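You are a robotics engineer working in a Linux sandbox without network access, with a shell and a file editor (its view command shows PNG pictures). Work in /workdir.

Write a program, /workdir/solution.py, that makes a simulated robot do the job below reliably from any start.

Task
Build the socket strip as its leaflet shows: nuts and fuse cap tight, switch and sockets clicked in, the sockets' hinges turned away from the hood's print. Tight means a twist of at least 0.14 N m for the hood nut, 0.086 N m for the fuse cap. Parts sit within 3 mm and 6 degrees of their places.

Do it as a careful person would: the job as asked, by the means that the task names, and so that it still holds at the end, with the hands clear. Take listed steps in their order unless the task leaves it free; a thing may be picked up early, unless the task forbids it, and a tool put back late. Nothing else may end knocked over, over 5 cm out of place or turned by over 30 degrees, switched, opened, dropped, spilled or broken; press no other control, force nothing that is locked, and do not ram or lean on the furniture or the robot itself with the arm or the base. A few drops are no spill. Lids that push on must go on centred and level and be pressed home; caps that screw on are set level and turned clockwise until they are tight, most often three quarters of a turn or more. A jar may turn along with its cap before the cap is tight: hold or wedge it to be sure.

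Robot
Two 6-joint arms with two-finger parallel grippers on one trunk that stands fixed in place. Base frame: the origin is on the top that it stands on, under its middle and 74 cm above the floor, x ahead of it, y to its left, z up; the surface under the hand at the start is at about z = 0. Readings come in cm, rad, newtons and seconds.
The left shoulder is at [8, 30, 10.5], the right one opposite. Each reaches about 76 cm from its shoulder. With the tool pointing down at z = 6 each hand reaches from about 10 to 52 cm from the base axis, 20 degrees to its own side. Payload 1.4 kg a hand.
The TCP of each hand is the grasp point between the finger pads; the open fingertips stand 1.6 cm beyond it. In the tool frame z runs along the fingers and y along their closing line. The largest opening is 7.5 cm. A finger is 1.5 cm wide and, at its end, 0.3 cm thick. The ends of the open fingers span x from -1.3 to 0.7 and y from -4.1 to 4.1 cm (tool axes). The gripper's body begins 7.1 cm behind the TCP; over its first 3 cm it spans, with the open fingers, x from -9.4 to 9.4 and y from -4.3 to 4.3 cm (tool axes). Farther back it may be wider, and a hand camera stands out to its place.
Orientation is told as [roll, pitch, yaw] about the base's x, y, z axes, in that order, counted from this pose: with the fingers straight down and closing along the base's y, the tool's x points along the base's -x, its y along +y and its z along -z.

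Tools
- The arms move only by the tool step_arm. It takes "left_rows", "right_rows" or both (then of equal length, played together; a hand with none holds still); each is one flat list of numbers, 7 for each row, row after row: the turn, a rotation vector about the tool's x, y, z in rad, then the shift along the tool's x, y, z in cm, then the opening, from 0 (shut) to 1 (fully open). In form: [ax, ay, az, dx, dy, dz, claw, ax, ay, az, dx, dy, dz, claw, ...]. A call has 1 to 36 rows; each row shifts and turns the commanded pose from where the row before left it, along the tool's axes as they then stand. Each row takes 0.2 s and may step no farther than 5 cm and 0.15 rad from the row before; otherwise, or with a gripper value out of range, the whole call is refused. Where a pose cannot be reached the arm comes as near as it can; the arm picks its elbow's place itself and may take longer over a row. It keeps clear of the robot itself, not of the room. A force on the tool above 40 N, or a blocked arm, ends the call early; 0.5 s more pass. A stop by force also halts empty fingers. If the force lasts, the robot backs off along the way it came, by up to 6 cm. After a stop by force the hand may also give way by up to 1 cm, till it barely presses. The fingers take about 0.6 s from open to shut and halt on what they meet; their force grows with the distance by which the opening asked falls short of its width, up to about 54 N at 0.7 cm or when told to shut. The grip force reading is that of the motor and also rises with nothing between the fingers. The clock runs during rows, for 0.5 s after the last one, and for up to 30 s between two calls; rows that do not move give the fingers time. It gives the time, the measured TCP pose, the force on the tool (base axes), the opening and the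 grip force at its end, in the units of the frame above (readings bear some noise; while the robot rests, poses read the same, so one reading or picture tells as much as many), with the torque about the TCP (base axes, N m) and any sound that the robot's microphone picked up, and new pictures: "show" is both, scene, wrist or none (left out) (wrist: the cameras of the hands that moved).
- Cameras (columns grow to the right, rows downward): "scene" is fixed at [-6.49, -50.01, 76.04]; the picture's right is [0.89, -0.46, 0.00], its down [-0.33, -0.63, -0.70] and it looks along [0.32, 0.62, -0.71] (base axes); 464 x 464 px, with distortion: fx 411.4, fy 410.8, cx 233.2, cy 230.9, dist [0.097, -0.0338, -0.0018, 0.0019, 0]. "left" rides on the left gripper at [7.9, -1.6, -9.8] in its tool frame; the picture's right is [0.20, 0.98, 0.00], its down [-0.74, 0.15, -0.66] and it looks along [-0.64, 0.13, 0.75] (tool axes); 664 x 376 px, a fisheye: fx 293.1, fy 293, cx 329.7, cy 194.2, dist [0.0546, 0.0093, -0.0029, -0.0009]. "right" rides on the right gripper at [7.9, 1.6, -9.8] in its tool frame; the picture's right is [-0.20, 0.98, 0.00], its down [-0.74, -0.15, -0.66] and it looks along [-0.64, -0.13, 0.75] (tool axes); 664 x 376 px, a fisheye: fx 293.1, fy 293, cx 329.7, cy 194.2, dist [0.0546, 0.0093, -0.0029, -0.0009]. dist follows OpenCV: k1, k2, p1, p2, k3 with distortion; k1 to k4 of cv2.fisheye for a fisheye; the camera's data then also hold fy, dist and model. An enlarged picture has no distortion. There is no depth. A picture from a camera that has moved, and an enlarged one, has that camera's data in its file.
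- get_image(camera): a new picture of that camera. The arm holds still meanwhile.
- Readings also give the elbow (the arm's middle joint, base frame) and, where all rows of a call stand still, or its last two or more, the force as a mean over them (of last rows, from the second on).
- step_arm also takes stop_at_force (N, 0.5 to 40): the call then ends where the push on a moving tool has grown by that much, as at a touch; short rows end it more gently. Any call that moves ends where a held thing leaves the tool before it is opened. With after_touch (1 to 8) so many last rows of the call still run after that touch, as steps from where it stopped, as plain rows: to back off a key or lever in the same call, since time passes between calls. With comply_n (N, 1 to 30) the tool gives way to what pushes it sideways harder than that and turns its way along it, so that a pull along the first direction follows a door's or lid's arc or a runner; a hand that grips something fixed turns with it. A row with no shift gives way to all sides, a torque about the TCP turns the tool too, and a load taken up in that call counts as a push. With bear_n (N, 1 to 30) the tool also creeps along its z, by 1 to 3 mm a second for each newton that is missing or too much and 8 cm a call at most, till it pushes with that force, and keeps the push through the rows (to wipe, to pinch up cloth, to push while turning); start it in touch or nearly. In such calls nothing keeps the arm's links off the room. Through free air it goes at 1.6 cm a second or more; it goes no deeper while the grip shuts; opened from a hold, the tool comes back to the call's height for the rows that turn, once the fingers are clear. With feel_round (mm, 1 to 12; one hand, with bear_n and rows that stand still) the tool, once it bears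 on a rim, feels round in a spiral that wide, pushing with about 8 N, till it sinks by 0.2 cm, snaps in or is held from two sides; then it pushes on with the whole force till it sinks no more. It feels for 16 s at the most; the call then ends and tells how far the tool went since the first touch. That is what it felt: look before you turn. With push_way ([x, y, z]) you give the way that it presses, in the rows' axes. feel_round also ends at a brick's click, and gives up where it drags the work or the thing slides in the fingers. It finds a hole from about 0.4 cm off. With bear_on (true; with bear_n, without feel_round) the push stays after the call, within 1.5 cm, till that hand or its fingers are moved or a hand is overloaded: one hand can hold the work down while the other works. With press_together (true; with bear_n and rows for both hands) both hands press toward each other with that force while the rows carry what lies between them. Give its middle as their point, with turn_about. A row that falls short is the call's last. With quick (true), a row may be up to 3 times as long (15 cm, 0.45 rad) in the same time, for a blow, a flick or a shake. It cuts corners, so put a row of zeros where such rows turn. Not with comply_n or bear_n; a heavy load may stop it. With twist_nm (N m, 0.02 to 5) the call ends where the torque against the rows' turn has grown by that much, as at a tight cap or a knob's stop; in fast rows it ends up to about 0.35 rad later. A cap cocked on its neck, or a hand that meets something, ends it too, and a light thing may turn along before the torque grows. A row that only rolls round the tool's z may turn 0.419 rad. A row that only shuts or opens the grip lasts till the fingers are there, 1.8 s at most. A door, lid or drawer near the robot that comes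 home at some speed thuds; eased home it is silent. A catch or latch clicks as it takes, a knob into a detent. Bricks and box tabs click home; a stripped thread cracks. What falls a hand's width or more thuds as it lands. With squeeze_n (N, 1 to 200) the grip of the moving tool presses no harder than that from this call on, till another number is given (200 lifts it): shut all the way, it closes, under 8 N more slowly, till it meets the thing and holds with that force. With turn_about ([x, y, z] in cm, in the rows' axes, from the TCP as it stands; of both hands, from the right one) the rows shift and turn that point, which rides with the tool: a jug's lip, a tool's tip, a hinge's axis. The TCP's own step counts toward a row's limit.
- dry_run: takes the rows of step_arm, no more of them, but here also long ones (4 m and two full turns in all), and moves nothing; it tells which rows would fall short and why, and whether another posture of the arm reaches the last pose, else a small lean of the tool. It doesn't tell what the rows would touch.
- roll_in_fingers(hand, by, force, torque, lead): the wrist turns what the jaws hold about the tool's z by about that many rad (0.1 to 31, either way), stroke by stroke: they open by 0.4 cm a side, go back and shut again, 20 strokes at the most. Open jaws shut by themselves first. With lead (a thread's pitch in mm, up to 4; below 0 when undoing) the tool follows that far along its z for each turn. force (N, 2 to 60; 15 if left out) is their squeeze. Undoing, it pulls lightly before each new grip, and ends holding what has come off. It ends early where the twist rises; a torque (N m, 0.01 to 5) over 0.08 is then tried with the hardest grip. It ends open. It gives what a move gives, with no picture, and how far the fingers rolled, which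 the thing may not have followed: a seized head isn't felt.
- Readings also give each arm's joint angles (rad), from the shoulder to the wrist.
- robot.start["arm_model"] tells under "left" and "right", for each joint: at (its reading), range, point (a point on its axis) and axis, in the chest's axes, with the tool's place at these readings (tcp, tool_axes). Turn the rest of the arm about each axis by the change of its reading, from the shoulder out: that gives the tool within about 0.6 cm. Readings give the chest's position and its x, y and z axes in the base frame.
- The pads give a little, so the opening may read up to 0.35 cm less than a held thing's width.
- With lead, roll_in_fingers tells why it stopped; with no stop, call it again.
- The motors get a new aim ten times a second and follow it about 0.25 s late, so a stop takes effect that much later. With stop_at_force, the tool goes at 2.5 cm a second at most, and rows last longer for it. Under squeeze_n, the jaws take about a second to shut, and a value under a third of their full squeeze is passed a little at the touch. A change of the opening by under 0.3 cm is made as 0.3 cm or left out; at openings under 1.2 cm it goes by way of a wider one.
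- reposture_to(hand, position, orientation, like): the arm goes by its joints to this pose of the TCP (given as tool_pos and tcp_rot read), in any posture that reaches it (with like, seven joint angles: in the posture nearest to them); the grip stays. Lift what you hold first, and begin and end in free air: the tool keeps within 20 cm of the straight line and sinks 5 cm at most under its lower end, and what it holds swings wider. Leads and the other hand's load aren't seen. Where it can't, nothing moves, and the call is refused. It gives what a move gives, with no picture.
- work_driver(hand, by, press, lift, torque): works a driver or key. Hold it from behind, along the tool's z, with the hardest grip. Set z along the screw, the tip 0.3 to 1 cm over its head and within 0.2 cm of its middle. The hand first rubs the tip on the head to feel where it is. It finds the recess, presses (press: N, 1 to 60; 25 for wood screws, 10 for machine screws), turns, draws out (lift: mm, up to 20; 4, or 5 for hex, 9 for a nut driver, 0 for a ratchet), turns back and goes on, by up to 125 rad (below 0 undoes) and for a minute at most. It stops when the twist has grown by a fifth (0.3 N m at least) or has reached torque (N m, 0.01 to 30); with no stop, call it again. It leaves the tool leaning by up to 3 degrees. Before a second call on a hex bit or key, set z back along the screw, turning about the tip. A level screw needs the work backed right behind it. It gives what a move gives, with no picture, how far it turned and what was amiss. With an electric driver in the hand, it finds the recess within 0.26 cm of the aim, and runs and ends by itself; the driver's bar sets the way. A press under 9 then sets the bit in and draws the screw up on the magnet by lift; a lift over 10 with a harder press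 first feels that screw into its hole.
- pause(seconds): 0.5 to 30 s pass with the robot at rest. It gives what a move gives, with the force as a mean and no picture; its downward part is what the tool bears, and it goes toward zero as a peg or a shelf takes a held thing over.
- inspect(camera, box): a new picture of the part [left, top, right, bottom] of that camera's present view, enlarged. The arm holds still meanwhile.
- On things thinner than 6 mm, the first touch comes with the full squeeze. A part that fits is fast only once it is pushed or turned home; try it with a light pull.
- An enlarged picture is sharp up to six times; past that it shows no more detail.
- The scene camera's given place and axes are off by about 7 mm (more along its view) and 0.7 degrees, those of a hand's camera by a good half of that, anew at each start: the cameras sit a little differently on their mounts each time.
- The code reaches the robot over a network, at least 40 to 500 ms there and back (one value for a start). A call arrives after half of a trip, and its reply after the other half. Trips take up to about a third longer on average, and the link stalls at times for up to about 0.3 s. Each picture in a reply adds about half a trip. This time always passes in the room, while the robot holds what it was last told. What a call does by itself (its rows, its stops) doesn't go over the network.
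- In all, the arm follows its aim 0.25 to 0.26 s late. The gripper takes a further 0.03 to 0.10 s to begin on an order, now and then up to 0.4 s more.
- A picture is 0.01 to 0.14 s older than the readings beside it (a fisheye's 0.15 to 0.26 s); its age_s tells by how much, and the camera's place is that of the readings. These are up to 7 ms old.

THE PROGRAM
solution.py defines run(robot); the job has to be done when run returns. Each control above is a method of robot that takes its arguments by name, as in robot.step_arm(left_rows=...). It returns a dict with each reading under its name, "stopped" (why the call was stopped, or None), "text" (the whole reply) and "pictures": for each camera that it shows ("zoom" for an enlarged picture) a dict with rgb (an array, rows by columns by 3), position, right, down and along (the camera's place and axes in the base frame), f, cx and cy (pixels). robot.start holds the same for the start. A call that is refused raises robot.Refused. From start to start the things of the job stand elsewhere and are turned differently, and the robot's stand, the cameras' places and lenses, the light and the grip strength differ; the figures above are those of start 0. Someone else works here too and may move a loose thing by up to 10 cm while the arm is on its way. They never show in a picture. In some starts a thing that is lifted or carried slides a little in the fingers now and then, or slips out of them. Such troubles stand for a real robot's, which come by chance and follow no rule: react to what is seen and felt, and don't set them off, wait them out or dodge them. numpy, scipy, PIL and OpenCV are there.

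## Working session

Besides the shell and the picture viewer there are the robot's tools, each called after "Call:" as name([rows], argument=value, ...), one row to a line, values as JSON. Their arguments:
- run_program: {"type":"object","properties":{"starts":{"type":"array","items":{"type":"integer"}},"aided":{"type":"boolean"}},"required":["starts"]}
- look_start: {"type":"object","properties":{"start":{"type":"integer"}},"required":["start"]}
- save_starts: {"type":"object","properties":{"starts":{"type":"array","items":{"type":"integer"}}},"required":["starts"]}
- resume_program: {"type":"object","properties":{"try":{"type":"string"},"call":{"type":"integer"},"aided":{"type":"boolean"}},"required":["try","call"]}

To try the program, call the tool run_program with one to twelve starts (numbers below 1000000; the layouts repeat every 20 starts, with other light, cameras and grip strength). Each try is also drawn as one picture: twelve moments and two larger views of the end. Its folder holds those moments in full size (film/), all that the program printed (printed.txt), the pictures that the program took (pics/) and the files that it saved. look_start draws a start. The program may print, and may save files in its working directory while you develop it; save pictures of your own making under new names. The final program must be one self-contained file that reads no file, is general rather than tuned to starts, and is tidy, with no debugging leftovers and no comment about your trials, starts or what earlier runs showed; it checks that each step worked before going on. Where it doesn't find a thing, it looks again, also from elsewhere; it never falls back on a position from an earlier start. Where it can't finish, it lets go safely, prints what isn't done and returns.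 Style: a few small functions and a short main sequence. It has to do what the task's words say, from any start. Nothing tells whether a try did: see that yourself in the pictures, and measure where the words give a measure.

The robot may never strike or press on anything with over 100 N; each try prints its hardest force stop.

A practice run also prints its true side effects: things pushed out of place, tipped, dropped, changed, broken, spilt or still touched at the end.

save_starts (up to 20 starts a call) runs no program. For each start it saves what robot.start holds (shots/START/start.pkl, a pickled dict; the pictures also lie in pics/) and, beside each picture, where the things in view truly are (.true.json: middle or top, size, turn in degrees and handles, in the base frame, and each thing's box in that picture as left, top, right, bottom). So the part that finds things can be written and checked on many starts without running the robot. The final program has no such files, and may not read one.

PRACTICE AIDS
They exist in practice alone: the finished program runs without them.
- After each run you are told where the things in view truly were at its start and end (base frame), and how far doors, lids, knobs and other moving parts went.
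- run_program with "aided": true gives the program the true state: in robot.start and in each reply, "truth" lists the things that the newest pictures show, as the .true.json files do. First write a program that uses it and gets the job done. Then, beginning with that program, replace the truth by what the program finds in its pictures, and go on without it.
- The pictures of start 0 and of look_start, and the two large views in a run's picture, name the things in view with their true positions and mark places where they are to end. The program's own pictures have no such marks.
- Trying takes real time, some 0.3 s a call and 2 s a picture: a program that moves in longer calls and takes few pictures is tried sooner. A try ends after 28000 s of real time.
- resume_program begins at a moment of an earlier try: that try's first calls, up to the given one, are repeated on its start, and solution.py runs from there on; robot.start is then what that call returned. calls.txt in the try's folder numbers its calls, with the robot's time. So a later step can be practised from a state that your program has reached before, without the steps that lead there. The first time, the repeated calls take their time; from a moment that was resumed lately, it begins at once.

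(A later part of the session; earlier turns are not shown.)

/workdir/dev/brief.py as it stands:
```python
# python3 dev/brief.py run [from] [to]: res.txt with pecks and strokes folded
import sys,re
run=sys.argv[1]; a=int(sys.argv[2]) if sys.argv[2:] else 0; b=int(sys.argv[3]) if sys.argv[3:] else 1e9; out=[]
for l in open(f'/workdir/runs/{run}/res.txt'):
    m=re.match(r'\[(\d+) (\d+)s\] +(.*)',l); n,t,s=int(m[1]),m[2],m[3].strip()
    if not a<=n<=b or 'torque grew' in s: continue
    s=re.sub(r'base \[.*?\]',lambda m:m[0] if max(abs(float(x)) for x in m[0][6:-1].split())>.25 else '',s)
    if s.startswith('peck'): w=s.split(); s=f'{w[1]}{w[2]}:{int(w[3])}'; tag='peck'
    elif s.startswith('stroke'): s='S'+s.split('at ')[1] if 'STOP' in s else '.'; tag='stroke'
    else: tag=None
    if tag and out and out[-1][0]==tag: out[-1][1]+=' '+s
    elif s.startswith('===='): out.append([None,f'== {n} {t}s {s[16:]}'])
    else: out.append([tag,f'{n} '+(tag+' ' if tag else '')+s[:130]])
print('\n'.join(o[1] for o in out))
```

Call:
run_program(starts=[343,346,348,349,350,352,353,354,355,356,357,358], aided=true)

```text
start 343: the program ran to its end; ended at 1624 s after 656 calls; force stops 0; side effects: none; picture: runs/049_start343/film.png
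truly, at the start (base frame, cm): strip base middle [33.1, 19.3, 2.9], turned -86.0 degrees; brown bus bar middle [18.1, 44.5, 0.7], turned -2.0 degrees; green bus bar middle [17.8, 38.0, 0.7], turned 174.0 degrees; blue bus bar middle [39.7, 39.6, 0.7], turned 174.0 degrees; strip gland middle [48.9, 45.3, 1.2], turned 42.0 degrees; strip hood middle [45.4, 18.4, 1.9], turned -78.0 degrees; cartridge fuse middle [31.7, 45.0, 2.0], turned -99.0 degrees; hood nut middle [16.0, 21.2, 0.6], turned 15.0 degrees; hood nut middle [33.1, -2.4, 0.6], turned 57.0 degrees; snap-in socket middle [18.3, 9.2, 1.8], turned -19.0 degrees; snap-in socket middle [23.8, -5.3, 1.8], turned -88.0 degrees; snap-in socket middle [50.8, -7.2, 1.8], turned -151.0 degrees; rocker switch middle [22.7, 19.9, 1.4], turned -73.0 degrees; fuse cap middle [10.0, -0.8, 0.8], turned -109.0 degrees; rail nut middle [40.3, -20.5, 0.9], turned -90.0 degrees; cover nut middle [46.3, -23.5, 0.7], turned -90.0 degrees
truly, at the end (base frame, cm): strip base middle [32.4, 19.3, 2.9], turned -82.0 degrees; brown bus bar middle [31.0, 14.9, 1.0], turned -82.0 degrees; green bus bar middle [33.0, 15.2, 1.0], turned 98.0 degrees; blue bus bar middle [34.9, 15.4, 1.0], turned 98.0 degrees; strip gland middle [30.2, 35.6, 1.5], turned -172.0 degrees; strip hood middle [32.4, 19.3, 2.2], turned -82.0 degrees; cartridge fuse middle [31.1, 28.7, 4.0], turned 66.0 degrees; hood nut middle [34.3, 5.4, 4.7], turned -179.0 degrees; hood nut middle [30.6, 32.2, 4.7], turned -109.0 degrees; snap-in socket middle [33.0, 15.2, 3.5], turned -83.0 degrees; snap-in socket middle [33.8, 9.6, 3.5], turned -82.0 degrees; snap-in socket middle [32.3, 20.7, 3.5], turned -82.0 degrees; rocker switch middle [31.6, 25.5, 3.8],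 turned -82.0 degrees; fuse cap middle [31.1, 28.6, 5.1], turned -176.0 degrees; socket lid middle [32.1, 20.7, 5.2], turned to -0.0 degrees (shut 0.0, open 115.0); mounting rail middle [29.8, -27.0, 0.4], turned 0.0 degrees
truly, parts that move: socket lid turns from 0 (shut) to 115 (open) degrees: -0 at the start, -0 to -0 on the way, -0 at the end; socket lid turns from 0 (shut) to 115 (open) degrees: -0 at the start, -0 to -0 on the way, -0 at the end; socket lid turns from 0 (shut) to 115 (open) degrees: -0 at the start, -0 to -0 on the way, -0 at the end; socket lid turns from 0 (shut) to 115 (open) degrees: -0 at the start, -0 to -0 on the way, -0 at the end; socket lid turns from 0 (shut) to 115 (open) degrees: -0 at the start, -0 to -0 on the way, -0 at the end; socket lid turns from 0 (shut) to 115 (open) degrees: -0 at the start, -0 to -0 on the way, -0 at the end; socket lid turns from 0 (shut) to 115 (open) degrees: -0 at the start, -0 to -0 on the way, -0 at the end; socket lid turns from 0 (shut) to 115 (open) degrees: -0 at the start, -0 to -0 on the way, -0 at the end
The socket strip is built.

start 346: the program ran to its end; ended at 1870 s after 688 calls; force stops 0; side effects: none; picture: runs/049_start346/film.png
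truly, at the start (base frame, cm): strip base middle [31.9, 11.2, 2.9], turned -87.0 degrees; brown bus bar middle [28.0, 37.7, 0.7], turned -1.0 degrees; green bus bar middle [39.0, 40.6, 0.7], turned 88.0 degrees; blue bus bar middle [29.3, 32.2, 0.7], turned 14.0 degrees; terminal block middle [15.5, 35.4, 0.8], turned -38.0 degrees; strip gland middle [21.9, 5.5, 1.2], turned -63.0 degrees; strip hood middle [44.0, 9.6, 1.9], turned -87.0 degrees; cartridge fuse middle [52.5, 27.8, 2.0], turned -108.0 degrees; hood nut middle [19.7, 11.4, 0.6], turned -116.0 degrees; hood nut middle [15.7, 7.1, 0.6], turned -82.0 degrees; snap-in socket middle [23.2, -12.1, 1.8], turned 94.0 degrees; snap-in socket middle [14.9, -15.2, 1.8], turned 106.0 degrees; snap-in socket middle [39.4, -12.9, 1.8], turned 83.0 degrees; rocker switch middle [21.2, 24.5, 1.4], turned -131.0 degrees; fuse cap middle [21.0, -3.8, 0.8], turned 26.0 degrees; rail nut middle [40.3, -30.5, 0.9], turned -90.0 degrees
truly, at the end (base frame, cm): strip base middle [32.1, 10.9, 2.9], turned -83.0 degrees; brown bus bar middle [30.7, 6.5, 1.0], turned -83.0 degrees; green bus bar middle [32.7, 6.7, 1.0], turned -83.0 degrees; blue bus bar middle [34.6, 7.0, 1.0], turned -83.0 degrees; strip hood middle [32.1, 10.9, 2.2], turned -83.0 degrees; cartridge fuse middle [30.9, 20.3, 4.0], turned 95.0 degrees; hood nut middle [33.8, -3.0, 4.7], turned 20.0 degrees; hood nut middle [30.5, 23.8, 4.7], turned -42.0 degrees; snap-in socket middle [33.4, 1.2, 3.5], turned -83.0 degrees; snap-in socket middle [32.7, 6.7, 3.5], turned -83.0 degrees; rocker switch middle [31.3, 17.0, 3.8], turned -83.0 degrees; fuse cap middle [30.9, 20.2, 5.1], turned -167.0 degrees; mounting rail middle [29.8, -37.0, 0.4], turned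 0.0 degrees; slide-in gland middle [33.0, -30.5, 1.2], turned -90.0 degrees; earth bar middle [26.3, -27.5, 1.1], turned -90.0 degrees; neutral bar middle [21.3, -27.5, 1.1], turned -90.0 degrees
truly, parts that move: socket lid turns from 0 (shut) to 115 (open) degrees: -0 at the start, -0 to -0 on the way, -0 at the end
The socket strip is built.

start 348: the program ran to its end; ended at 1595 s after 659 calls; force stops 0; side effects: none; picture: runs/049_start348/film.png
truly, at the start (base frame, cm): strip base middle [32.8, 29.9, 2.9], turned -90.0 degrees; brown bus bar middle [31.9, 55.6, 0.7], turned 8.0 degrees; green bus bar middle [28.8, 59.5, 0.7], turned 0.0 degrees; blue bus bar middle [23.1, 50.9, 0.7], turned -5.0 degrees; terminal block middle [13.6, 41.9, 0.8], turned 116.0 degrees; strip gland middle [15.5, 26.2, 1.2], turned 17.0 degrees; strip hood middle [47.6, 30.7, 1.9], turned -90.0 degrees; cartridge fuse middle [44.1, 53.2, 2.0], turned -88.0 degrees; hood nut middle [17.5, -0.6, 0.6], turned -118.0 degrees; hood nut middle [45.6, 4.2, 0.6], turned 142.0 degrees; snap-in socket middle [12.7, 8.0, 1.8], turned -140.0 degrees; snap-in socket middle [37.7, 7.0, 1.8], turned -174.0 degrees; snap-in socket middle [21.9, 14.8, 1.8], turned 84.0 degrees; rocker switch middle [37.6, 63.5, 1.4], turned -108.0 degrees; fuse cap middle [17.7, 32.1, 0.8], turned 5.0 degrees; breaker box cover middle [45.2, -34.0, 3.8], turned -90.0 degrees
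truly, at the end (base frame, cm): strip base middle [33.1, 29.7, 2.9], turned -84.0 degrees; brown bus bar middle [31.6, 25.2, 1.0], turned -84.0 degrees; green bus bar middle [33.5, 25.5, 1.0], turned -84.0 degrees; blue bus bar middle [35.5, 25.7, 1.0], turned -84.0 degrees; terminal block middle [32.4, 35.8, 1.1], turned 96.0 degrees; strip gland middle [31.4, 45.9, 1.5], turned -174.0 degrees; strip hood middle [33.1, 29.7, 2.2], turned -84.0 degrees; cartridge fuse middle [32.0, 39.0, 4.0], turned 93.0 degrees; hood nut middle [34.6, 15.7, 4.7], turned -38.0 degrees; hood nut middle [31.7, 42.6, 4.7], turned 22.0 degrees; snap-in socket middle [33.6, 25.5, 3.7], turned -84.0 degrees; snap-in socket middle [33.0, 31.1, 3.5], turned -84.0 degrees; snap-in socket middle [21.9, 14.8, 1.8], turned 84.0 degrees; rocker switch middle [32.4, 35.8, 3.8], turned -83.0 degrees; fuse cap middle [32.1, 39.0, 5.1], turned -20.0 degrees; socket lid middle [32.8, 31.1, 5.2], turned to -0.0 degrees (shut 0.0, open 115.0)
truly, parts that move: socket lid turns from 0 (shut) to 115 (open) degrees: -0 at the start, -0 to -0 on the way, -0 at the end
socket: the socket is not to be seen at its seat
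socket: no hand can take the socket
socket: no hand can take the socket
socket: no hand can take the socket
socket: no hand can take the socket
Stopped: the socket could not be fitted. Not fitted: socket, socket

start 349: the program ran to its end; ended at 2401 s after 760 calls; force stops 0; side effects: st nut1 is still touched; picture: runs/049_start349/film.png
truly, at the start (base frame, cm): strip base middle [33.6, 31.6, 2.9], turned -95.0 degrees; brown bus bar middle [35.7, 61.9, 0.7], turned 108.0 degrees; green bus bar middle [13.2, 49.1, 0.7], turned 81.0 degrees; blue bus bar middle [30.2, 52.0, 0.7], turned 4.0 degrees; terminal block middle [12.1, 37.2, 0.8], turned -1.0 degrees; strip gland middle [45.7, 59.7, 1.2], turned 39.0 degrees; strip hood middle [46.5, 26.1, 1.9], turned -97.0 degrees; hood nut middle [22.6, 42.3, 0.6], turned -72.0 degrees; hood nut middle [12.0, 23.0, 0.6], turned 19.0 degrees; snap-in socket middle [13.6, 5.9, 1.8], turned -166.0 degrees; snap-in socket middle [22.6, 6.3, 1.8], turned -55.0 degrees; snap-in socket middle [22.0, 33.0, 1.8], turned 90.0 degrees; rocker switch middle [18.5, 24.5, 1.4], turned 132.0 degrees; fuse cap middle [33.0, 9.0, 0.8], turned -81.0 degrees; breaker box cover middle [45.2, -34.0, 3.8], turned -90.0 degrees; scrap tray middle [22.8, 72.0, 1.8], turned -90.0 degrees
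truly, at the end (base frame, cm): strip base middle [33.0, 30.2, 2.9], turned -97.0 degrees; brown bus bar middle [30.5, 26.3, 1.0], turned -97.0 degrees; green bus bar middle [32.5, 26.1, 1.0], turned 83.0 degrees; blue bus bar middle [34.5, 25.8, 1.0], turned 83.0 degrees; terminal block middle [33.8, 36.4, 1.1], turned 83.0 degrees; strip gland middle [35.0, 46.5, 1.5], turned 173.0 degrees; strip hood middle [33.0, 30.2, 2.2], turned -97.0 degrees; hood nut middle [34.6, 43.1, 4.7], turned 151.0 degrees; hood nut middle [31.3, 16.3, 4.7], turned 149.0 degrees; snap-in socket middle [13.7, 5.5, 1.8], turned -170.0 degrees; snap-in socket middle [22.6, 6.3, 1.8], turned -55.0 degrees; snap-in socket middle [22.0, 33.0, 1.8], turned 90.0 degrees; rocker switch middle [18.5, 24.5, 1.4], turned 132.0 degrees; fuse cap middle [33.0, 9.0, 0.8], turned -81.0 degrees; socket lid middle [22.4, 6.2, 3.5], turned to -0.0 degrees (shut 0.0, open 115.0); socket lid middle [22.2, 33.0, 3.5], turned to -0.0 degrees (shut 0.0, open 115.0)
truly, parts that move: socket lid turns from 0 (shut) to 115 (open) degrees: -0 at the start, -0 to -0 on the way, -0 at the end; socket lid turns from 0 (shut) to 115 (open) degrees: -0 at the start, -0 to -0 on the way, -0 at the end; socket lid turns from 0 (shut) to 115 (open) degrees: -0 at the start, -0 to -0 on the way, -0 at the end; socket lid turns from 0 (shut) to 115 (open) degrees: -0 at the start, -0 to -0 on the way, -0 at the end; socket lid turns from 0 (shut) to 115 (open) degrees: -0 at the start, -0 to -0 on the way, -0 at the end; socket lid turns from 0 (shut) to 115 (open) degrees: -0 at the start, -0 to -0 on the way, -0 at the end; socket lid turns from 0 (shut) to 115 (open) degrees: -0 at the start, -0 to -0 on the way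, -0 at the end; socket lid turns from 0 (shut) to 115 (open) degrees: -0 at the start, -0 to -0 on the way, -0 at the end
nut: the nut does not get tight
nut: the nut does not get tight
ABORTED

start 350: the program ran to its end; ended at 1519 s after 652 calls; force stops 0; side effects: none; picture: runs/049_start350/film.png
truly, at the start (base frame, cm): strip base middle [31.8, 11.5, 2.9], turned -90.0 degrees; brown bus bar middle [22.2, 35.4, 0.7], turned 2.0 degrees; green bus bar middle [26.5, 39.8, 0.7], turned 0.0 degrees; blue bus bar middle [31.5, 30.3, 0.7], turned -4.0 degrees; terminal block middle [15.9, 8.3, 0.8], turned 13.0 degrees; strip gland middle [46.2, 30.1, 1.2], turned 177.0 degrees; strip hood middle [46.5, 6.4, 1.9], turned -98.0 degrees; cartridge fuse middle [52.3, 28.5, 2.0], turned -102.0 degrees; hood nut middle [24.3, -21.0, 0.6], turned -102.0 degrees; hood nut middle [20.0, 12.9, 0.6], turned 169.0 degrees; snap-in socket middle [15.5, -11.8, 1.8], turned 33.0 degrees; snap-in socket middle [34.9, -18.0, 1.8], turned -109.0 degrees; snap-in socket middle [23.1, 3.7, 1.8], turned 105.0 degrees; rocker switch middle [21.0, 23.7, 1.4], turned -112.0 degrees; fuse cap middle [24.6, 11.0, 0.8], turned 64.0 degrees; rail nut middle [40.3, -30.5, 0.9], turned -90.0 degrees
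truly, at the end (base frame, cm): strip base middle [31.0, 10.7, 2.9], turned -88.0 degrees; brown bus bar middle [29.1, 6.5, 1.0], turned 92.0 degrees; green bus bar middle [31.1, 6.5, 1.0], turned -88.0 degrees; blue bus bar middle [33.1, 6.6, 1.0], turned -88.0 degrees; strip gland middle [30.5, 27.1, 1.5], turned -178.0 degrees; strip hood middle [30.9, 10.7, 2.2], turned -88.0 degrees; cartridge fuse middle [30.7, 20.1, 4.0], turned -120.0 degrees; hood nut middle [31.4, -3.3, 4.7], turned 87.0 degrees; hood nut middle [30.6, 23.7, 4.7], turned 43.0 degrees; snap-in socket middle [31.3, 0.9, 3.5], turned -88.0 degrees; snap-in socket middle [31.1, 6.5, 3.5], turned -88.0 degrees; rocker switch middle [30.7, 16.9, 3.8], turned -88.0 degrees; fuse cap middle [30.7, 20.1, 5.1], turned 15.0 degrees; mounting rail middle [29.8, -37.0, 0.4], turned 0.0 degrees; slide-in gland middle [33.0, -30.5, 1.2], turned -90.0 degrees; earth bar middle [26.3, -27.5, 1.1], turned -90.0 degrees
truly, parts that move: socket lid turns from 0 (shut) to 115 (open) degrees: -0 at the start, -0 to -0 on the way, -0 at the end
The socket strip is built.

start 352: the program ran to its end; ended at 1655 s after 729 calls; force stops 0; side effects: none; picture: runs/049_start352/film.png
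truly, at the start (base frame, cm): strip base middle [31.0, 28.4, 2.9], turned 106.0 degrees; brown bus bar middle [28.8, 55.5, 0.7], turned 0.0 degrees; green bus bar middle [42.6, 60.1, 0.7], turned -6.0 degrees; blue bus bar middle [16.6, 52.7, 0.7], turned -71.0 degrees; terminal block middle [30.3, 50.9, 0.8], turned 32.0 degrees; strip gland middle [9.6, 45.4, 1.2], turned -16.0 degrees; strip hood middle [43.3, 31.5, 1.9], turned -90.0 degrees; cartridge fuse middle [41.6, 51.1, 2.0], turned -104.0 degrees; hood nut middle [53.3, 27.9, 0.6], turned -160.0 degrees; hood nut middle [53.6, 19.1, 0.6], turned -82.0 degrees; snap-in socket middle [17.6, 31.8, 1.8], turned 159.0 degrees; snap-in socket middle [14.0, 20.0, 1.8], turned -178.0 degrees; snap-in socket middle [30.8, 6.8, 1.8], turned -105.0 degrees; rocker switch middle [12.1, 6.5, 1.4], turned -91.0 degrees; fuse cap middle [47.4, 11.9, 0.8], turned 152.0 degrees; breaker box cover middle [45.2, -34.0, 3.8], turned -90.0 degrees
truly, at the end (base frame, cm): strip base middle [30.3, 28.2, 2.9], turned 108.0 degrees; brown bus bar middle [31.0, 32.7, 1.0], turned -72.0 degrees; green bus bar middle [29.1, 32.1, 1.0], turned -72.0 degrees; blue bus bar middle [27.2, 31.5, 1.0], turned 107.0 degrees; terminal block middle [32.2, 22.2, 1.1], turned -72.0 degrees; strip gland middle [35.3, 12.5, 1.5], turned 18.0 degrees; strip hood middle [30.3, 28.1, 2.2], turned 108.0 degrees; cartridge fuse middle [33.1, 19.2, 4.0], turned -165.0 degrees; hood nut middle [26.1, 41.5, 4.7], turned 76.0 degrees; hood nut middle [34.3, 15.8, 4.7], turned 167.0 degrees; snap-in socket middle [29.0, 32.1, 3.5], turned 108.0 degrees; snap-in socket middle [27.3, 37.4, 3.5], turned 108.0 degrees; snap-in socket middle [30.7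, 26.8, 3.5], turned 108.0 degrees; rocker switch middle [32.2, 22.2, 3.8], turned 108.0 degrees; fuse cap middle [33.2, 19.2, 5.1], turned 129.0 degrees; socket lid middle [27.4, 37.5, 5.2], turned to -0.0 degrees (shut 0.0, open 115.0)
truly, parts that move: socket lid turns from 0 (shut) to 115 (open) degrees: -0 at the start, -0 to -0 on the way, -0 at the end
The socket strip is built.

start 353: the program ran to its end; ended at 1732 s after 703 calls; force stops 0; side effects: none; picture: runs/049_start353/film.png
truly, at the start (base frame, cm): strip base middle [32.9, 29.7, 2.9], turned -87.0 degrees; brown bus bar middle [31.2, 60.1, 0.7], turned -178.0 degrees; green bus bar middle [12.8, 49.8, 0.7], turned -121.0 degrees; blue bus bar middle [52.3, 49.4, 0.7], turned 98.0 degrees; terminal block middle [29.6, 50.0, 0.8], turned 175.0 degrees; strip gland middle [15.6, 25.3, 1.2], turned -63.0 degrees; strip hood middle [42.8, 30.2, 1.9], turned -88.0 degrees; cartridge fuse middle [44.2, 52.6, 2.0], turned -119.0 degrees; hood nut middle [15.1, 30.9, 0.6], turned -69.0 degrees; hood nut middle [51.9, 25.8, 0.6], turned 173.0 degrees; snap-in socket middle [23.0, 13.9, 1.8], turned 80.0 degrees; snap-in socket middle [34.9, 7.9, 1.8], turned -78.0 degrees; snap-in socket middle [46.2, 6.0, 1.8], turned -148.0 degrees; rocker switch middle [23.3, 44.0, 1.4], turned -31.0 degrees; fuse cap middle [22.8, 38.2, 0.8], turned 143.0 degrees; breaker box cover middle [45.2, -34.0, 3.8], turned -90.0 degrees
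truly, at the end (base frame, cm): strip base middle [32.1, 30.9, 2.9], turned -85.0 degrees; brown bus bar middle [30.5, 26.5, 1.0], turned 95.0 degrees; green bus bar middle [32.5, 26.7, 1.0], turned 95.0 degrees; blue bus bar middle [34.4, 26.9, 1.0], turned -85.0 degrees; terminal block middle [31.6, 37.0, 1.1], turned 95.0 degrees; strip gland middle [30.7, 47.2, 1.5], turned -175.0 degrees; strip hood middle [32.1, 30.9, 2.2], turned -85.0 degrees; cartridge fuse middle [31.3, 40.3, 4.0], turned -118.0 degrees; hood nut middle [33.3, 16.9, 4.7], turned -78.0 degrees; hood nut middle [31.0, 43.8, 4.7], turned -50.0 degrees; snap-in socket middle [33.0, 21.1, 3.5], turned -85.0 degrees; snap-in socket middle [32.5, 26.7, 3.5], turned -85.0 degrees; snap-in socket middle [32.1, 32.3, 3.5], turned -86.0 degrees; rocker switch middle [31.6, 37.1, 3.8], turned -84.0 degrees; fuse cap middle [31.3, 40.2, 5.1], turned -45.0 degrees; socket lid middle [31.9, 32.3, 5.2], turned to -0.0 degrees (shut 0.0, open 115.0)
truly, parts that move: socket lid turns from 0 (shut) to 115 (open) degrees: -0 at the start, -0 to -0 on the way, -0 at the end
nut: the arm was stopped on its way
nut: the nut has gone down beside its seat
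The socket strip is built.

start 354: the program ran to its end; ended at 1496 s after 675 calls; force stops 0; side effects: none; picture: runs/049_start354/film.png
truly, at the start (base frame, cm): strip base middle [32.6, 12.3, 2.9], turned -88.0 degrees; brown bus bar middle [20.3, 36.8, 0.7], turned 17.0 degrees; green bus bar middle [18.5, 7.3, 0.7], turned -104.0 degrees; blue bus bar middle [29.7, 31.1, 0.7], turned -5.0 degrees; terminal block middle [25.3, 14.7, 0.8], turned 161.0 degrees; strip gland middle [35.1, 36.7, 1.2], turned -4.0 degrees; strip hood middle [44.7, 11.4, 1.9], turned -86.0 degrees; cartridge fuse middle [42.3, 36.0, 2.0], turned -86.0 degrees; hood nut middle [12.7, 2.8, 0.6], turned -46.0 degrees; hood nut middle [52.5, 4.3, 0.6], turned -86.0 degrees; snap-in socket middle [24.8, -19.6, 1.8], turned 174.0 degrees; snap-in socket middle [29.3, -11.8, 1.8], turned -110.0 degrees; snap-in socket middle [43.5, -16.5, 1.8], turned 129.0 degrees; rocker switch middle [13.1, 12.3, 1.4], turned -85.0 degrees; fuse cap middle [24.4, 25.6, 0.8], turned -55.0 degrees; rail nut middle [40.3, -30.5, 0.9], turned -90.0 degrees
truly, at the end (base frame, cm): strip base middle [32.7, 11.8, 2.9], turned -83.0 degrees; brown bus bar middle [31.2, 7.4, 1.0], turned -84.0 degrees; blue bus bar middle [35.2, 7.9, 1.0], turned -84.0 degrees; terminal block middle [32.0, 18.0, 1.1], turned 97.0 degrees; strip gland middle [30.9, 28.1, 1.5], turned -173.0 degrees; strip hood middle [32.7, 11.8, 2.2], turned -84.0 degrees; cartridge fuse middle [31.6, 21.1, 4.0], turned 94.0 degrees; hood nut middle [31.2, 24.7, 4.7], turned 53.0 degrees; hood nut middle [34.3, -2.1, 4.7], turned 57.0 degrees; snap-in socket middle [33.9, 2.1, 3.5], turned -84.0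 degrees; snap-in socket middle [32.6, 13.2, 3.5], turned -84.0 degrees; snap-in socket middle [33.3, 7.6, 3.5], turned -84.0 degrees; rocker switch middle [32.0, 18.0, 3.8], turned -84.0 degrees; fuse cap middle [31.6, 21.2, 5.1], turned 73.0 degrees; mounting rail middle [29.8, -37.0, 0.4], turned 0.0 degrees; earth bar middle [26.3, -27.5, 1.1], turned -90.0 degrees
truly, parts that move: socket lid turns from 0 (shut) to 115 (open) degrees: -0 at the start, -0 to -0 on the way, -0 at the end
The socket strip is built.

start 355: the program ran to its end; ended at 1570 s after 663 calls; force stops 0; side effects: none; picture: runs/049_start355/film.png
truly, at the start (base frame, cm): strip base middle [31.2, 21.4, 2.9], turned -78.0 degrees; brown bus bar middle [12.5, 42.4, 0.7], turned 102.0 degrees; green bus bar middle [36.1, 49.5, 0.7], turned 12.0 degrees; blue bus bar middle [25.4, 42.8, 0.7], turned 175.0 degrees; terminal block middle [18.0, 14.3, 0.8], turned -124.0 degrees; strip gland middle [50.8, 42.0, 1.2], turned 177.0 degrees; strip hood middle [45.7, 18.1, 1.9], turned -101.0 degrees; cartridge fuse middle [42.5, 43.2, 2.0], turned -60.0 degrees; hood nut middle [44.0, -1.9, 0.6], turned 110.0 degrees; hood nut middle [21.1, 8.6, 0.6], turned 43.0 degrees; snap-in socket middle [13.2, 2.6, 1.8], turned -22.0 degrees; snap-in socket middle [22.6, 0.7, 1.8], turned 88.0 degrees; snap-in socket middle [36.9, -3.0, 1.8], turned -94.0 degrees; rocker switch middle [25.1, -7.0, 1.4], turned -20.0 degrees; fuse cap middle [29.4, 0.0, 0.8], turned -30.0 degrees; rail nut middle [40.3, -20.5, 0.9], turned -90.0 degrees
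truly, at the end (base frame, cm): strip base middle [30.1, 21.7, 2.9], turned -73.0 degrees; brown bus bar middle [29.4, 17.0, 1.0], turned 107.0 degrees; green bus bar middle [31.4, 17.6, 1.0], turned -73.0 degrees; blue bus bar middle [33.2, 18.2, 1.0], turned 107.0 degrees; strip hood middle [30.1, 21.6, 2.2], turned -73.0 degrees; hood nut middle [34.2, 8.3, 4.7], turned 64.0 degrees; hood nut middle [26.2, 34.1, 4.7], turned -74.0 degrees; snap-in socket middle [31.4, 17.6, 3.5], turned -72.0 degrees; snap-in socket middle [29.7, 23.0, 3.5], turned -73.0 degrees; snap-in socket middle [33.1, 12.3, 3.5], turned -73.0 degrees; rocker switch middle [28.2, 27.6, 3.8], turned -73.0 degrees; fuse cap middle [27.3, 30.6, 5.1], turned -163.0 degrees; socket lid middle [29.5, 22.9, 5.2], turned to -0.0 degrees (shut 0.0, open 115.0); breaker box base middle [27.9, -44.0, 4.0], turned -90.0 degrees; mounting rail middle [29.8, -27.0, 0.4], turned 0.0 degrees; socket lid middle [31.2, 17.6, 5.2], turned to -0.0 degrees (shut 0.0, open 115.0)
truly, parts that move: socket lid turns from 0 (shut) to 115 (open) degrees: -0 at the start, -0 to -0 on the way, -0 at the end; socket lid turns from 0 (shut) to 115 (open) degrees: -0 at the start, -0 to -0 on the way, -0 at the end; socket lid turns from 0 (shut) to 115 (open) degrees: -0 at the start, -0 to -0 on the way, -0 at the end
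The socket strip is built.

start 356: the program ran to its end; ended at 1725 s after 707 calls; force stops 0; side effects: none; picture: runs/049_start356/film.png
truly, at the start (base frame, cm): strip base middle [30.7, 11.8, 2.9], turned -91.0 degrees; brown bus bar middle [21.5, 33.3, 0.7], turned -21.0 degrees; green bus bar middle [40.8, 38.2, 0.7], turned -176.0 degrees; blue bus bar middle [39.0, 41.1, 0.7], turned -3.0 degrees; terminal block middle [52.5, 7.6, 0.8], turned 120.0 degrees; strip gland middle [23.4, 22.8, 1.2], turned -38.0 degrees; strip hood middle [43.1, 12.5, 1.9], turned -100.0 degrees; cartridge fuse middle [43.1, 33.7, 2.0], turned -97.0 degrees; hood nut middle [9.9, 15.8, 0.6], turned 95.0 degrees; hood nut middle [14.7, 4.3, 0.6], turned -54.0 degrees; snap-in socket middle [22.0, 6.9, 1.8], turned -106.0 degrees; snap-in socket middle [26.2, -14.2, 1.8], turned -3.0 degrees; snap-in socket middle [36.1, -16.0, 1.8], turned -74.0 degrees; rocker switch middle [23.6, -6.8, 1.4], turned -40.0 degrees; fuse cap middle [44.0, -15.5, 0.8], turned -16.0 degrees; rail nut middle [40.3, -30.5, 0.9], turned -90.0 degrees
truly, at the end (base frame, cm): strip base middle [29.7, 11.8, 2.9], turned -90.0 degrees; brown bus bar middle [27.7, 7.6, 1.0], turned -90.0 degrees; green bus bar middle [29.7, 7.6, 1.0], turned 90.0 degrees; blue bus bar middle [31.7, 7.6, 1.0], turned -90.0 degrees; terminal block middle [29.7, 18.0, 1.1], turned -90.0 degrees; strip gland middle [29.7, 28.2, 1.5], turned -180.0 degrees; strip hood middle [29.7, 11.8, 2.2], turned -90.0 degrees; cartridge fuse middle [29.7, 21.2, 4.0], turned -145.0 degrees; hood nut middle [29.7, 24.8, 4.7], turned -59.0 degrees; hood nut middle [29.7, -2.2, 4.7], turned -76.0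 degrees; snap-in socket middle [29.8, 2.0, 3.5], turned -90.0 degrees; snap-in socket middle [29.8, 13.2, 3.5], turned -90.0 degrees; snap-in socket middle [29.8, 7.6, 3.5], turned -90.0 degrees; rocker switch middle [29.7, 18.0, 3.8], turned -90.0 degrees; fuse cap middle [29.7, 21.2, 5.1], turned 173.0 degrees; mounting rail middle [29.8, -37.0, 0.4], turned 0.0 degrees
truly, parts that move: socket lid turns from 0 (shut) to 115 (open) degrees: -0 at the start, -0 to -0 on the way, -0 at the end
The socket strip is built.

start 357: the program ran to its end; ended at 1674 s after 603 calls; force stops 0; side effects: none; picture: runs/049_start357/film.png
truly, at the start (base frame, cm): strip base middle [34.3, 21.5, 2.9], turned -90.0 degrees; brown bus bar middle [30.4, 45.0, 0.7], turned -10.0 degrees; green bus bar middle [31.1, 49.4, 0.7], turned 0.0 degrees; blue bus bar middle [18.5, 35.7, 0.7], turned -106.0 degrees; terminal block middle [25.4, 15.2, 0.8], turned 86.0 degrees; strip gland middle [22.8, 22.4, 1.2], turned 14.0 degrees; strip hood middle [46.4, 16.3, 1.9], turned 85.0 degrees; cartridge fuse middle [43.1, 38.2, 2.0], turned -67.0 degrees; hood nut middle [17.5, 5.5, 0.6], turned -31.0 degrees; snap-in socket middle [35.2, -6.7, 1.8], turned -94.0 degrees; snap-in socket middle [26.5, 0.3, 1.8], turned 164.0 degrees; snap-in socket middle [48.7, -8.6, 1.8], turned -112.0 degrees; rocker switch middle [25.0, 32.5, 1.4], turned -129.0 degrees; fuse cap middle [16.6, -5.9, 0.8], turned 87.0 degrees; rail nut middle [40.3, -20.5, 0.9], turned -90.0 degrees; cover nut middle [46.3, -23.5, 0.7], turned -90.0 degrees
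truly, at the end (base frame, cm): strip base middle [33.6, 21.4, 2.9], turned -88.0 degrees; brown bus bar middle [31.7, 17.1, 1.0], turned -88.0 degrees; green bus bar middle [33.7, 17.2, 1.0], turned -88.0 degrees; blue bus bar middle [35.7, 17.2, 1.0], turned 92.0 degrees; terminal block middle [33.4, 27.5, 1.1], turned -88.0 degrees; strip gland middle [33.1, 37.8, 1.5], turned -178.0 degrees; strip hood middle [33.6, 21.4, 2.2], turned -88.0 degrees; cartridge fuse middle [33.2, 30.7, 4.0], turned 90.0 degrees; hood nut middle [34.0, 7.4, 4.7], turned -19.0 degrees; hood nut middle [33.2, 34.4, 4.7], turned -163.0 degrees; snap-in socket middle [33.8, 17.2, 3.5], turned -88.0 degrees; snap-in socket middle [33.9, 11.6, 3.5], turned -88.0 degrees; snap-in socket middle [33.6, 22.8, 3.5], turned -88.0 degrees; rocker switch middle [33.4, 27.6, 3.8], turned -89.0 degrees; fuse cap middle [33.3, 30.8, 5.1], turned 110.0 degrees; socket lid middle [33.4, 22.8, 5.2], turned to -0.0 degrees (shut 0.0, open 115.0)
truly, parts that move: socket lid turns from 0 (shut) to 115 (open) degrees: -0 at the start, -0 to -0 on the way, -0 at the end; socket lid turns from 0 (shut) to 115 (open) degrees: -0 at the start, -0 to -0 on the way, -0 at the end; socket lid turns from 0 (shut) to 115 (open) degrees: -0 at the start, -0 to -0 on the way, -0 at the end; socket lid turns from 0 (shut) to 115 (open) degrees: -0 at the start, -0 to -0 on the way, -0 at the end; socket lid turns from 0 (shut) to 115 (open) degrees: -0 at the start, -0 to -0 on the way, -0 at the end; socket lid turns from 0 (shut) to 115 (open) degrees: -0 at the start, -0 to -0 on the way, -0 at the end; socket lid turns from 0 (shut) to 115 (open) degrees: -0 at the start, -0 to -0 on the way, -0 at the end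; socket lid turns from 0 (shut) to 115 (open) degrees: -0 at the start, -0 to -0 on the way, -0 at the end
The socket strip is built.

start 358: the program ran to its end; ended at 1726 s after 748 calls; force stops 0; side effects: none; picture: runs/049_start358/film.png
truly, at the start (base frame, cm): strip base middle [31.8, 11.5, 2.9], turned -90.0 degrees; brown bus bar middle [29.2, 33.2, 0.7], turned 179.0 degrees; green bus bar middle [21.7, 37.8, 0.7], turned 174.0 degrees; blue bus bar middle [14.2, 16.8, 0.7], turned -80.0 degrees; terminal block middle [23.7, 13.4, 0.8], turned 111.0 degrees; strip gland middle [14.5, -1.4, 1.2], turned -133.0 degrees; strip hood middle [46.7, 9.9, 1.9], turned -86.0 degrees; cartridge fuse middle [46.8, 35.1, 2.0], turned -65.0 degrees; hood nut middle [47.3, -21.0, 0.6], turned -104.0 degrees; hood nut middle [18.4, -7.6, 0.6], turned 87.0 degrees; snap-in socket middle [26.5, -16.5, 1.8], turned -31.0 degrees; snap-in socket middle [38.8, -13.9, 1.8], turned 29.0 degrees; snap-in socket middle [52.1, -14.5, 1.8], turned -176.0 degrees; rocker switch middle [8.4, -1.5, 1.4], turned 158.0 degrees; fuse cap middle [20.1, -1.3, 0.8], turned -61.0 degrees; rail nut middle [40.3, -30.5, 0.9], turned -90.0 degrees
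truly, at the end (base frame, cm): strip base middle [31.1, 11.6, 2.9], turned -88.0 degrees; brown bus bar middle [29.3, 7.2, 1.0], turned 92.0 degrees; green bus bar middle [31.3, 7.3, 1.0], turned 92.0 degrees; terminal block middle [30.9, 17.7, 1.1], turned 92.0 degrees; strip hood middle [31.1, 11.6, 2.2], turned -88.0 degrees; cartridge fuse middle [30.7, 21.0, 4.0], turned 90.0 degrees; hood nut middle [31.6, -2.4, 4.7], turned -77.0 degrees; hood nut middle [30.6, 24.5, 4.7], turned 133.0 degrees; snap-in socket middle [31.1, 13.0, 3.5], turned -88.0 degrees; snap-in socket middle [31.4, 7.4, 3.5], turned -88.0 degrees; snap-in socket middle [31.6, 1.8, 3.5], turned -88.0 degrees; rocker switch middle [30.9, 17.8, 3.8], turned -88.0 degrees; fuse cap middle [30.7, 20.9, 5.1], turned -60.0 degrees; mounting rail middle [29.8, -37.0, 0.4], turned 0.0 degrees; slide-in gland middle [33.0, -30.5, 1.2], turned -90.0 degrees; earth bar middle [26.3, -27.5, 1.1], turned -90.0 degrees
truly, parts that move: socket lid turns from 0 (shut) to 115 (open) degrees: -0 at the start, -0 to -0 on the way, -0 at the end
socket: the left fingers missed their grip
The socket strip is built.
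```

```bash
cd /workdir; python3 dev/brief.py 049_start348 | sed -n '/== .* switch/,$p' | cut -c1-250; echo; python3 dev/brief.py 049_start349 | sed -n '/== .* hood/,$p' | cut -c1-250
```

```text
== 562 1380s switch
566 pick switch (37.4 64.0 0.0|-108) left cost 1.1 yaw 180 tilt 10 lean 0 to (35.0 55.7 0.0|-150)
572 grip off (+5 -1 +17|+0.1 +1.9 -0.1) w 3.21
581 pick switch (34.5 55.7 0.0|-148) left cost 0.9 yaw 180 tilt 0 lean 0 to (32.3 35.9 4.1|-85)
587 grip off (+3 -4 -1|-0.5 +0.2 +1.0) w 3.21
589 sight (-24 -29 +249|-0.4 +0.2 -0.1)  w 3.21
591 peck -14-9:81
592 sight (-12 -9 +81|-0.5 +0.2 -0.1)  w 3.21
593 sight (-10 -9 +81|-0.7 -0.1 +0.0)  w 3.21
597 seating (-15 -4 +0|+0.2 -1.2 +0.7) 
601 press 37 snaps 1
== 602 1457s socket
606 pick socket (37.7 6.6 0.0|-174) left cost 1.0 yaw 90 tilt 0 lean 0 to (33.0 30.9 3.1|-84)
611 grip off (+0 -1 -19|+1.5 +0.1 -0.2) w 4.31
613 sight (-0 -15 +295|-0.1 +0.4 -0.6)  w 4.31
614 peck +5+3:52 +2+2:9
616 sight (+3 +5 +7|+0.6 +0.3 +0.3)  w 4.31
620 seating (+27 -23 +48|-0.2 -0.1 +0.1) 
624 press 37 snaps 2
== 625 1509s socket
628 pick socket (12.4 7.7 0.0|-141) left cost 0.8 yaw 90 tilt 0 lean 0 to (33.6 25.6 3.1|-84)
634 grip off (+0 -13 +35|+0.6 +0.1 -0.8) w 4.31
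636 sight (-30 +13 +314|+1.1 +0.5 +0.5)  w 4.31
637 peck -2+9:59 -5+0:9
639 sight (-9 -36 +52|-1.6 -0.3 -0.0)  w 4.31
643 FAILURE the socket is not to be seen at its seat
643 SEARCH strip
646 place strip (33.0 29.6 0.0|-84)
647 FAILURE no hand can take the socket
647 SEARCH strip
650 place strip (32.8 29.5 0.0|-84)
651 FAILURE no hand can take the socket
651 SEARCH strip
654 place strip (32.6 29.6 0.0|-84)
655 FAILURE no hand can take the socket
655 SEARCH strip
658 place strip (32.5 29.5 0.0|-84)
659 FAILURE no hand can take the socket
659 FAILURE the socket could not be fitted
659 END cpu 127

== 194 424s hood
198 pick hood (46.6 25.9 0.0|-97) left cost 0.8 yaw 0 tilt 0 lean 0 to (33.1 30.7 2.2|-96)
204 grip off (-5 +2 +10|+0.5 +0.1 -0.0) w 5.97
206 sight (+9 -810 +599|-0.5 -0.0 -0.3)  w 5.97
209 peck +10+0:116 +12-2:54 +7-1:49 +11-2:50 +17-4:48 +17-1:-5
219 rim h+0 roll -0.2
219 hood down True
220 rim h+5 roll -0.3
220 hood down True
== 220 486s nut
225 pick nut (22.7 42.8 0.0|-1) left cost 0.8 yaw 40 tilt 0 lean 0 to (34.3 43.4 5.8|-106)
230 grip off (+12 +15 -30|+0.2 -0.3 -0.3) w 2.02
232 sight (-2 +10 +266|+0.1 -0.6 +0.3)  w 2.02
233 peck -1+15:111 +3+21:59
235 sight (+5 +24 +53|-0.1 -0.3 -0.2)  w 2.02
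239 seating (+2 +11 +34|-0.8 +0.7 -0.1) 
245 stroke . . . .
264 seating (+6 +6 +19|-0.6 +1.1 -0.0) 
270 stroke . . . .
289 seating (+7 +6 -1|-0.8 +0.8 +0.1) 
295 stroke . S161
304 seating (+5 +8 -8|-1.0 +0.6 +0.1) 
312 stroke S2
== 313 767s nut
316 pick nut (12.1 23.2 0.0|2) left cost 11.2 yaw 20 tilt -20 lean -8 to (19.0 16.5 0.0|-140)
324 grip off (+10 +9 +30|+9.9 -6.1 -2.1) w 2.13
332 SEARCH nut
337 place nut (23.8 18.6 0.0|8)
337 ELSEWHERE nut (19.6 16.2 0.0|-140) -> (23.8 18.6 0.0|8)
342 pick nut (23.5 18.2 0.0|7) left cost 0.7 yaw 280 tilt 0 lean 0 to (31.9 16.5 5.8|-44)
348 grip off (+7 -21 -29|-0.1 -0.0 -0.2) w 2.05
350 sight (-33 -19 +240|+0.3 +0.2 -0.3)  w 2.05
351 peck +11-9:110 +16-20:53
353 sight (+10 -17 +51|-0.3 -0.1 +0.1)  w 2.05
357 seating (-3 -12 -41|+1.1 +0.2 -0.1) 
363 stroke . . . .
382 seating (+3 -12 -40|+1.3 +0.2 +0.0) 
388 stroke . . . .
407 seating (+2 -13 -40|+1.3 +0.0 +0.1) 
413 stroke . . . .
432 seating (+3 -12 -40|+1.6 +0.1 +0.0) 
438 stroke . . . .
457 seating (+3 -8 -34|+1.0 -0.2 +0.0) 
463 stroke . . . .
482 seating (-1 -13 -39|+1.4 -0.1 -0.0) 
488 stroke . . . .
506 FAILURE the nut does not get tight
508 SEARCH strip
511 place strip (33.0 30.4 0.0|-94)
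514 seating (-2 -4 -42|-0.0 -0.1 +0.1) 
520 stroke . . . .
539 seating (-5 -12 -41|+1.2 -0.2 +0.0) 
545 stroke . . . .
564 seating (-3 -13 -41|+1.4 -0.1 +0.0) 
570 stroke . . . .
589 seating (+0 -11 -46|+1.1 -0.1 +0.1) 
595 stroke . . . .
614 seating (-2 -12 -41|+1.3 +0.0 -0.0) 
620 stroke . . . .
639 seating (-2 -10 -48|+1.0 +0.0 -0.1) 
645 stroke . . . .
663 FAILURE the nut does not get tight
665 SEARCH strip
668 place strip (33.0 30.6 0.0|-95)
671 seating (-9 -1 -40|-0.4 -0.6 +0.1) 
677 stroke . . . .
696 seating (-6 -10 -43|+0.9 -0.1 +0.0) 
702 stroke . . . .
721 seating (-1 -9 -45|+1.0 +0.0 -0.1) 
727 stroke . . . .
746 seating (-4 -3 -31|+0.4 -0.1 -0.0) 
752 stroke . .
760 END cpu 80
```

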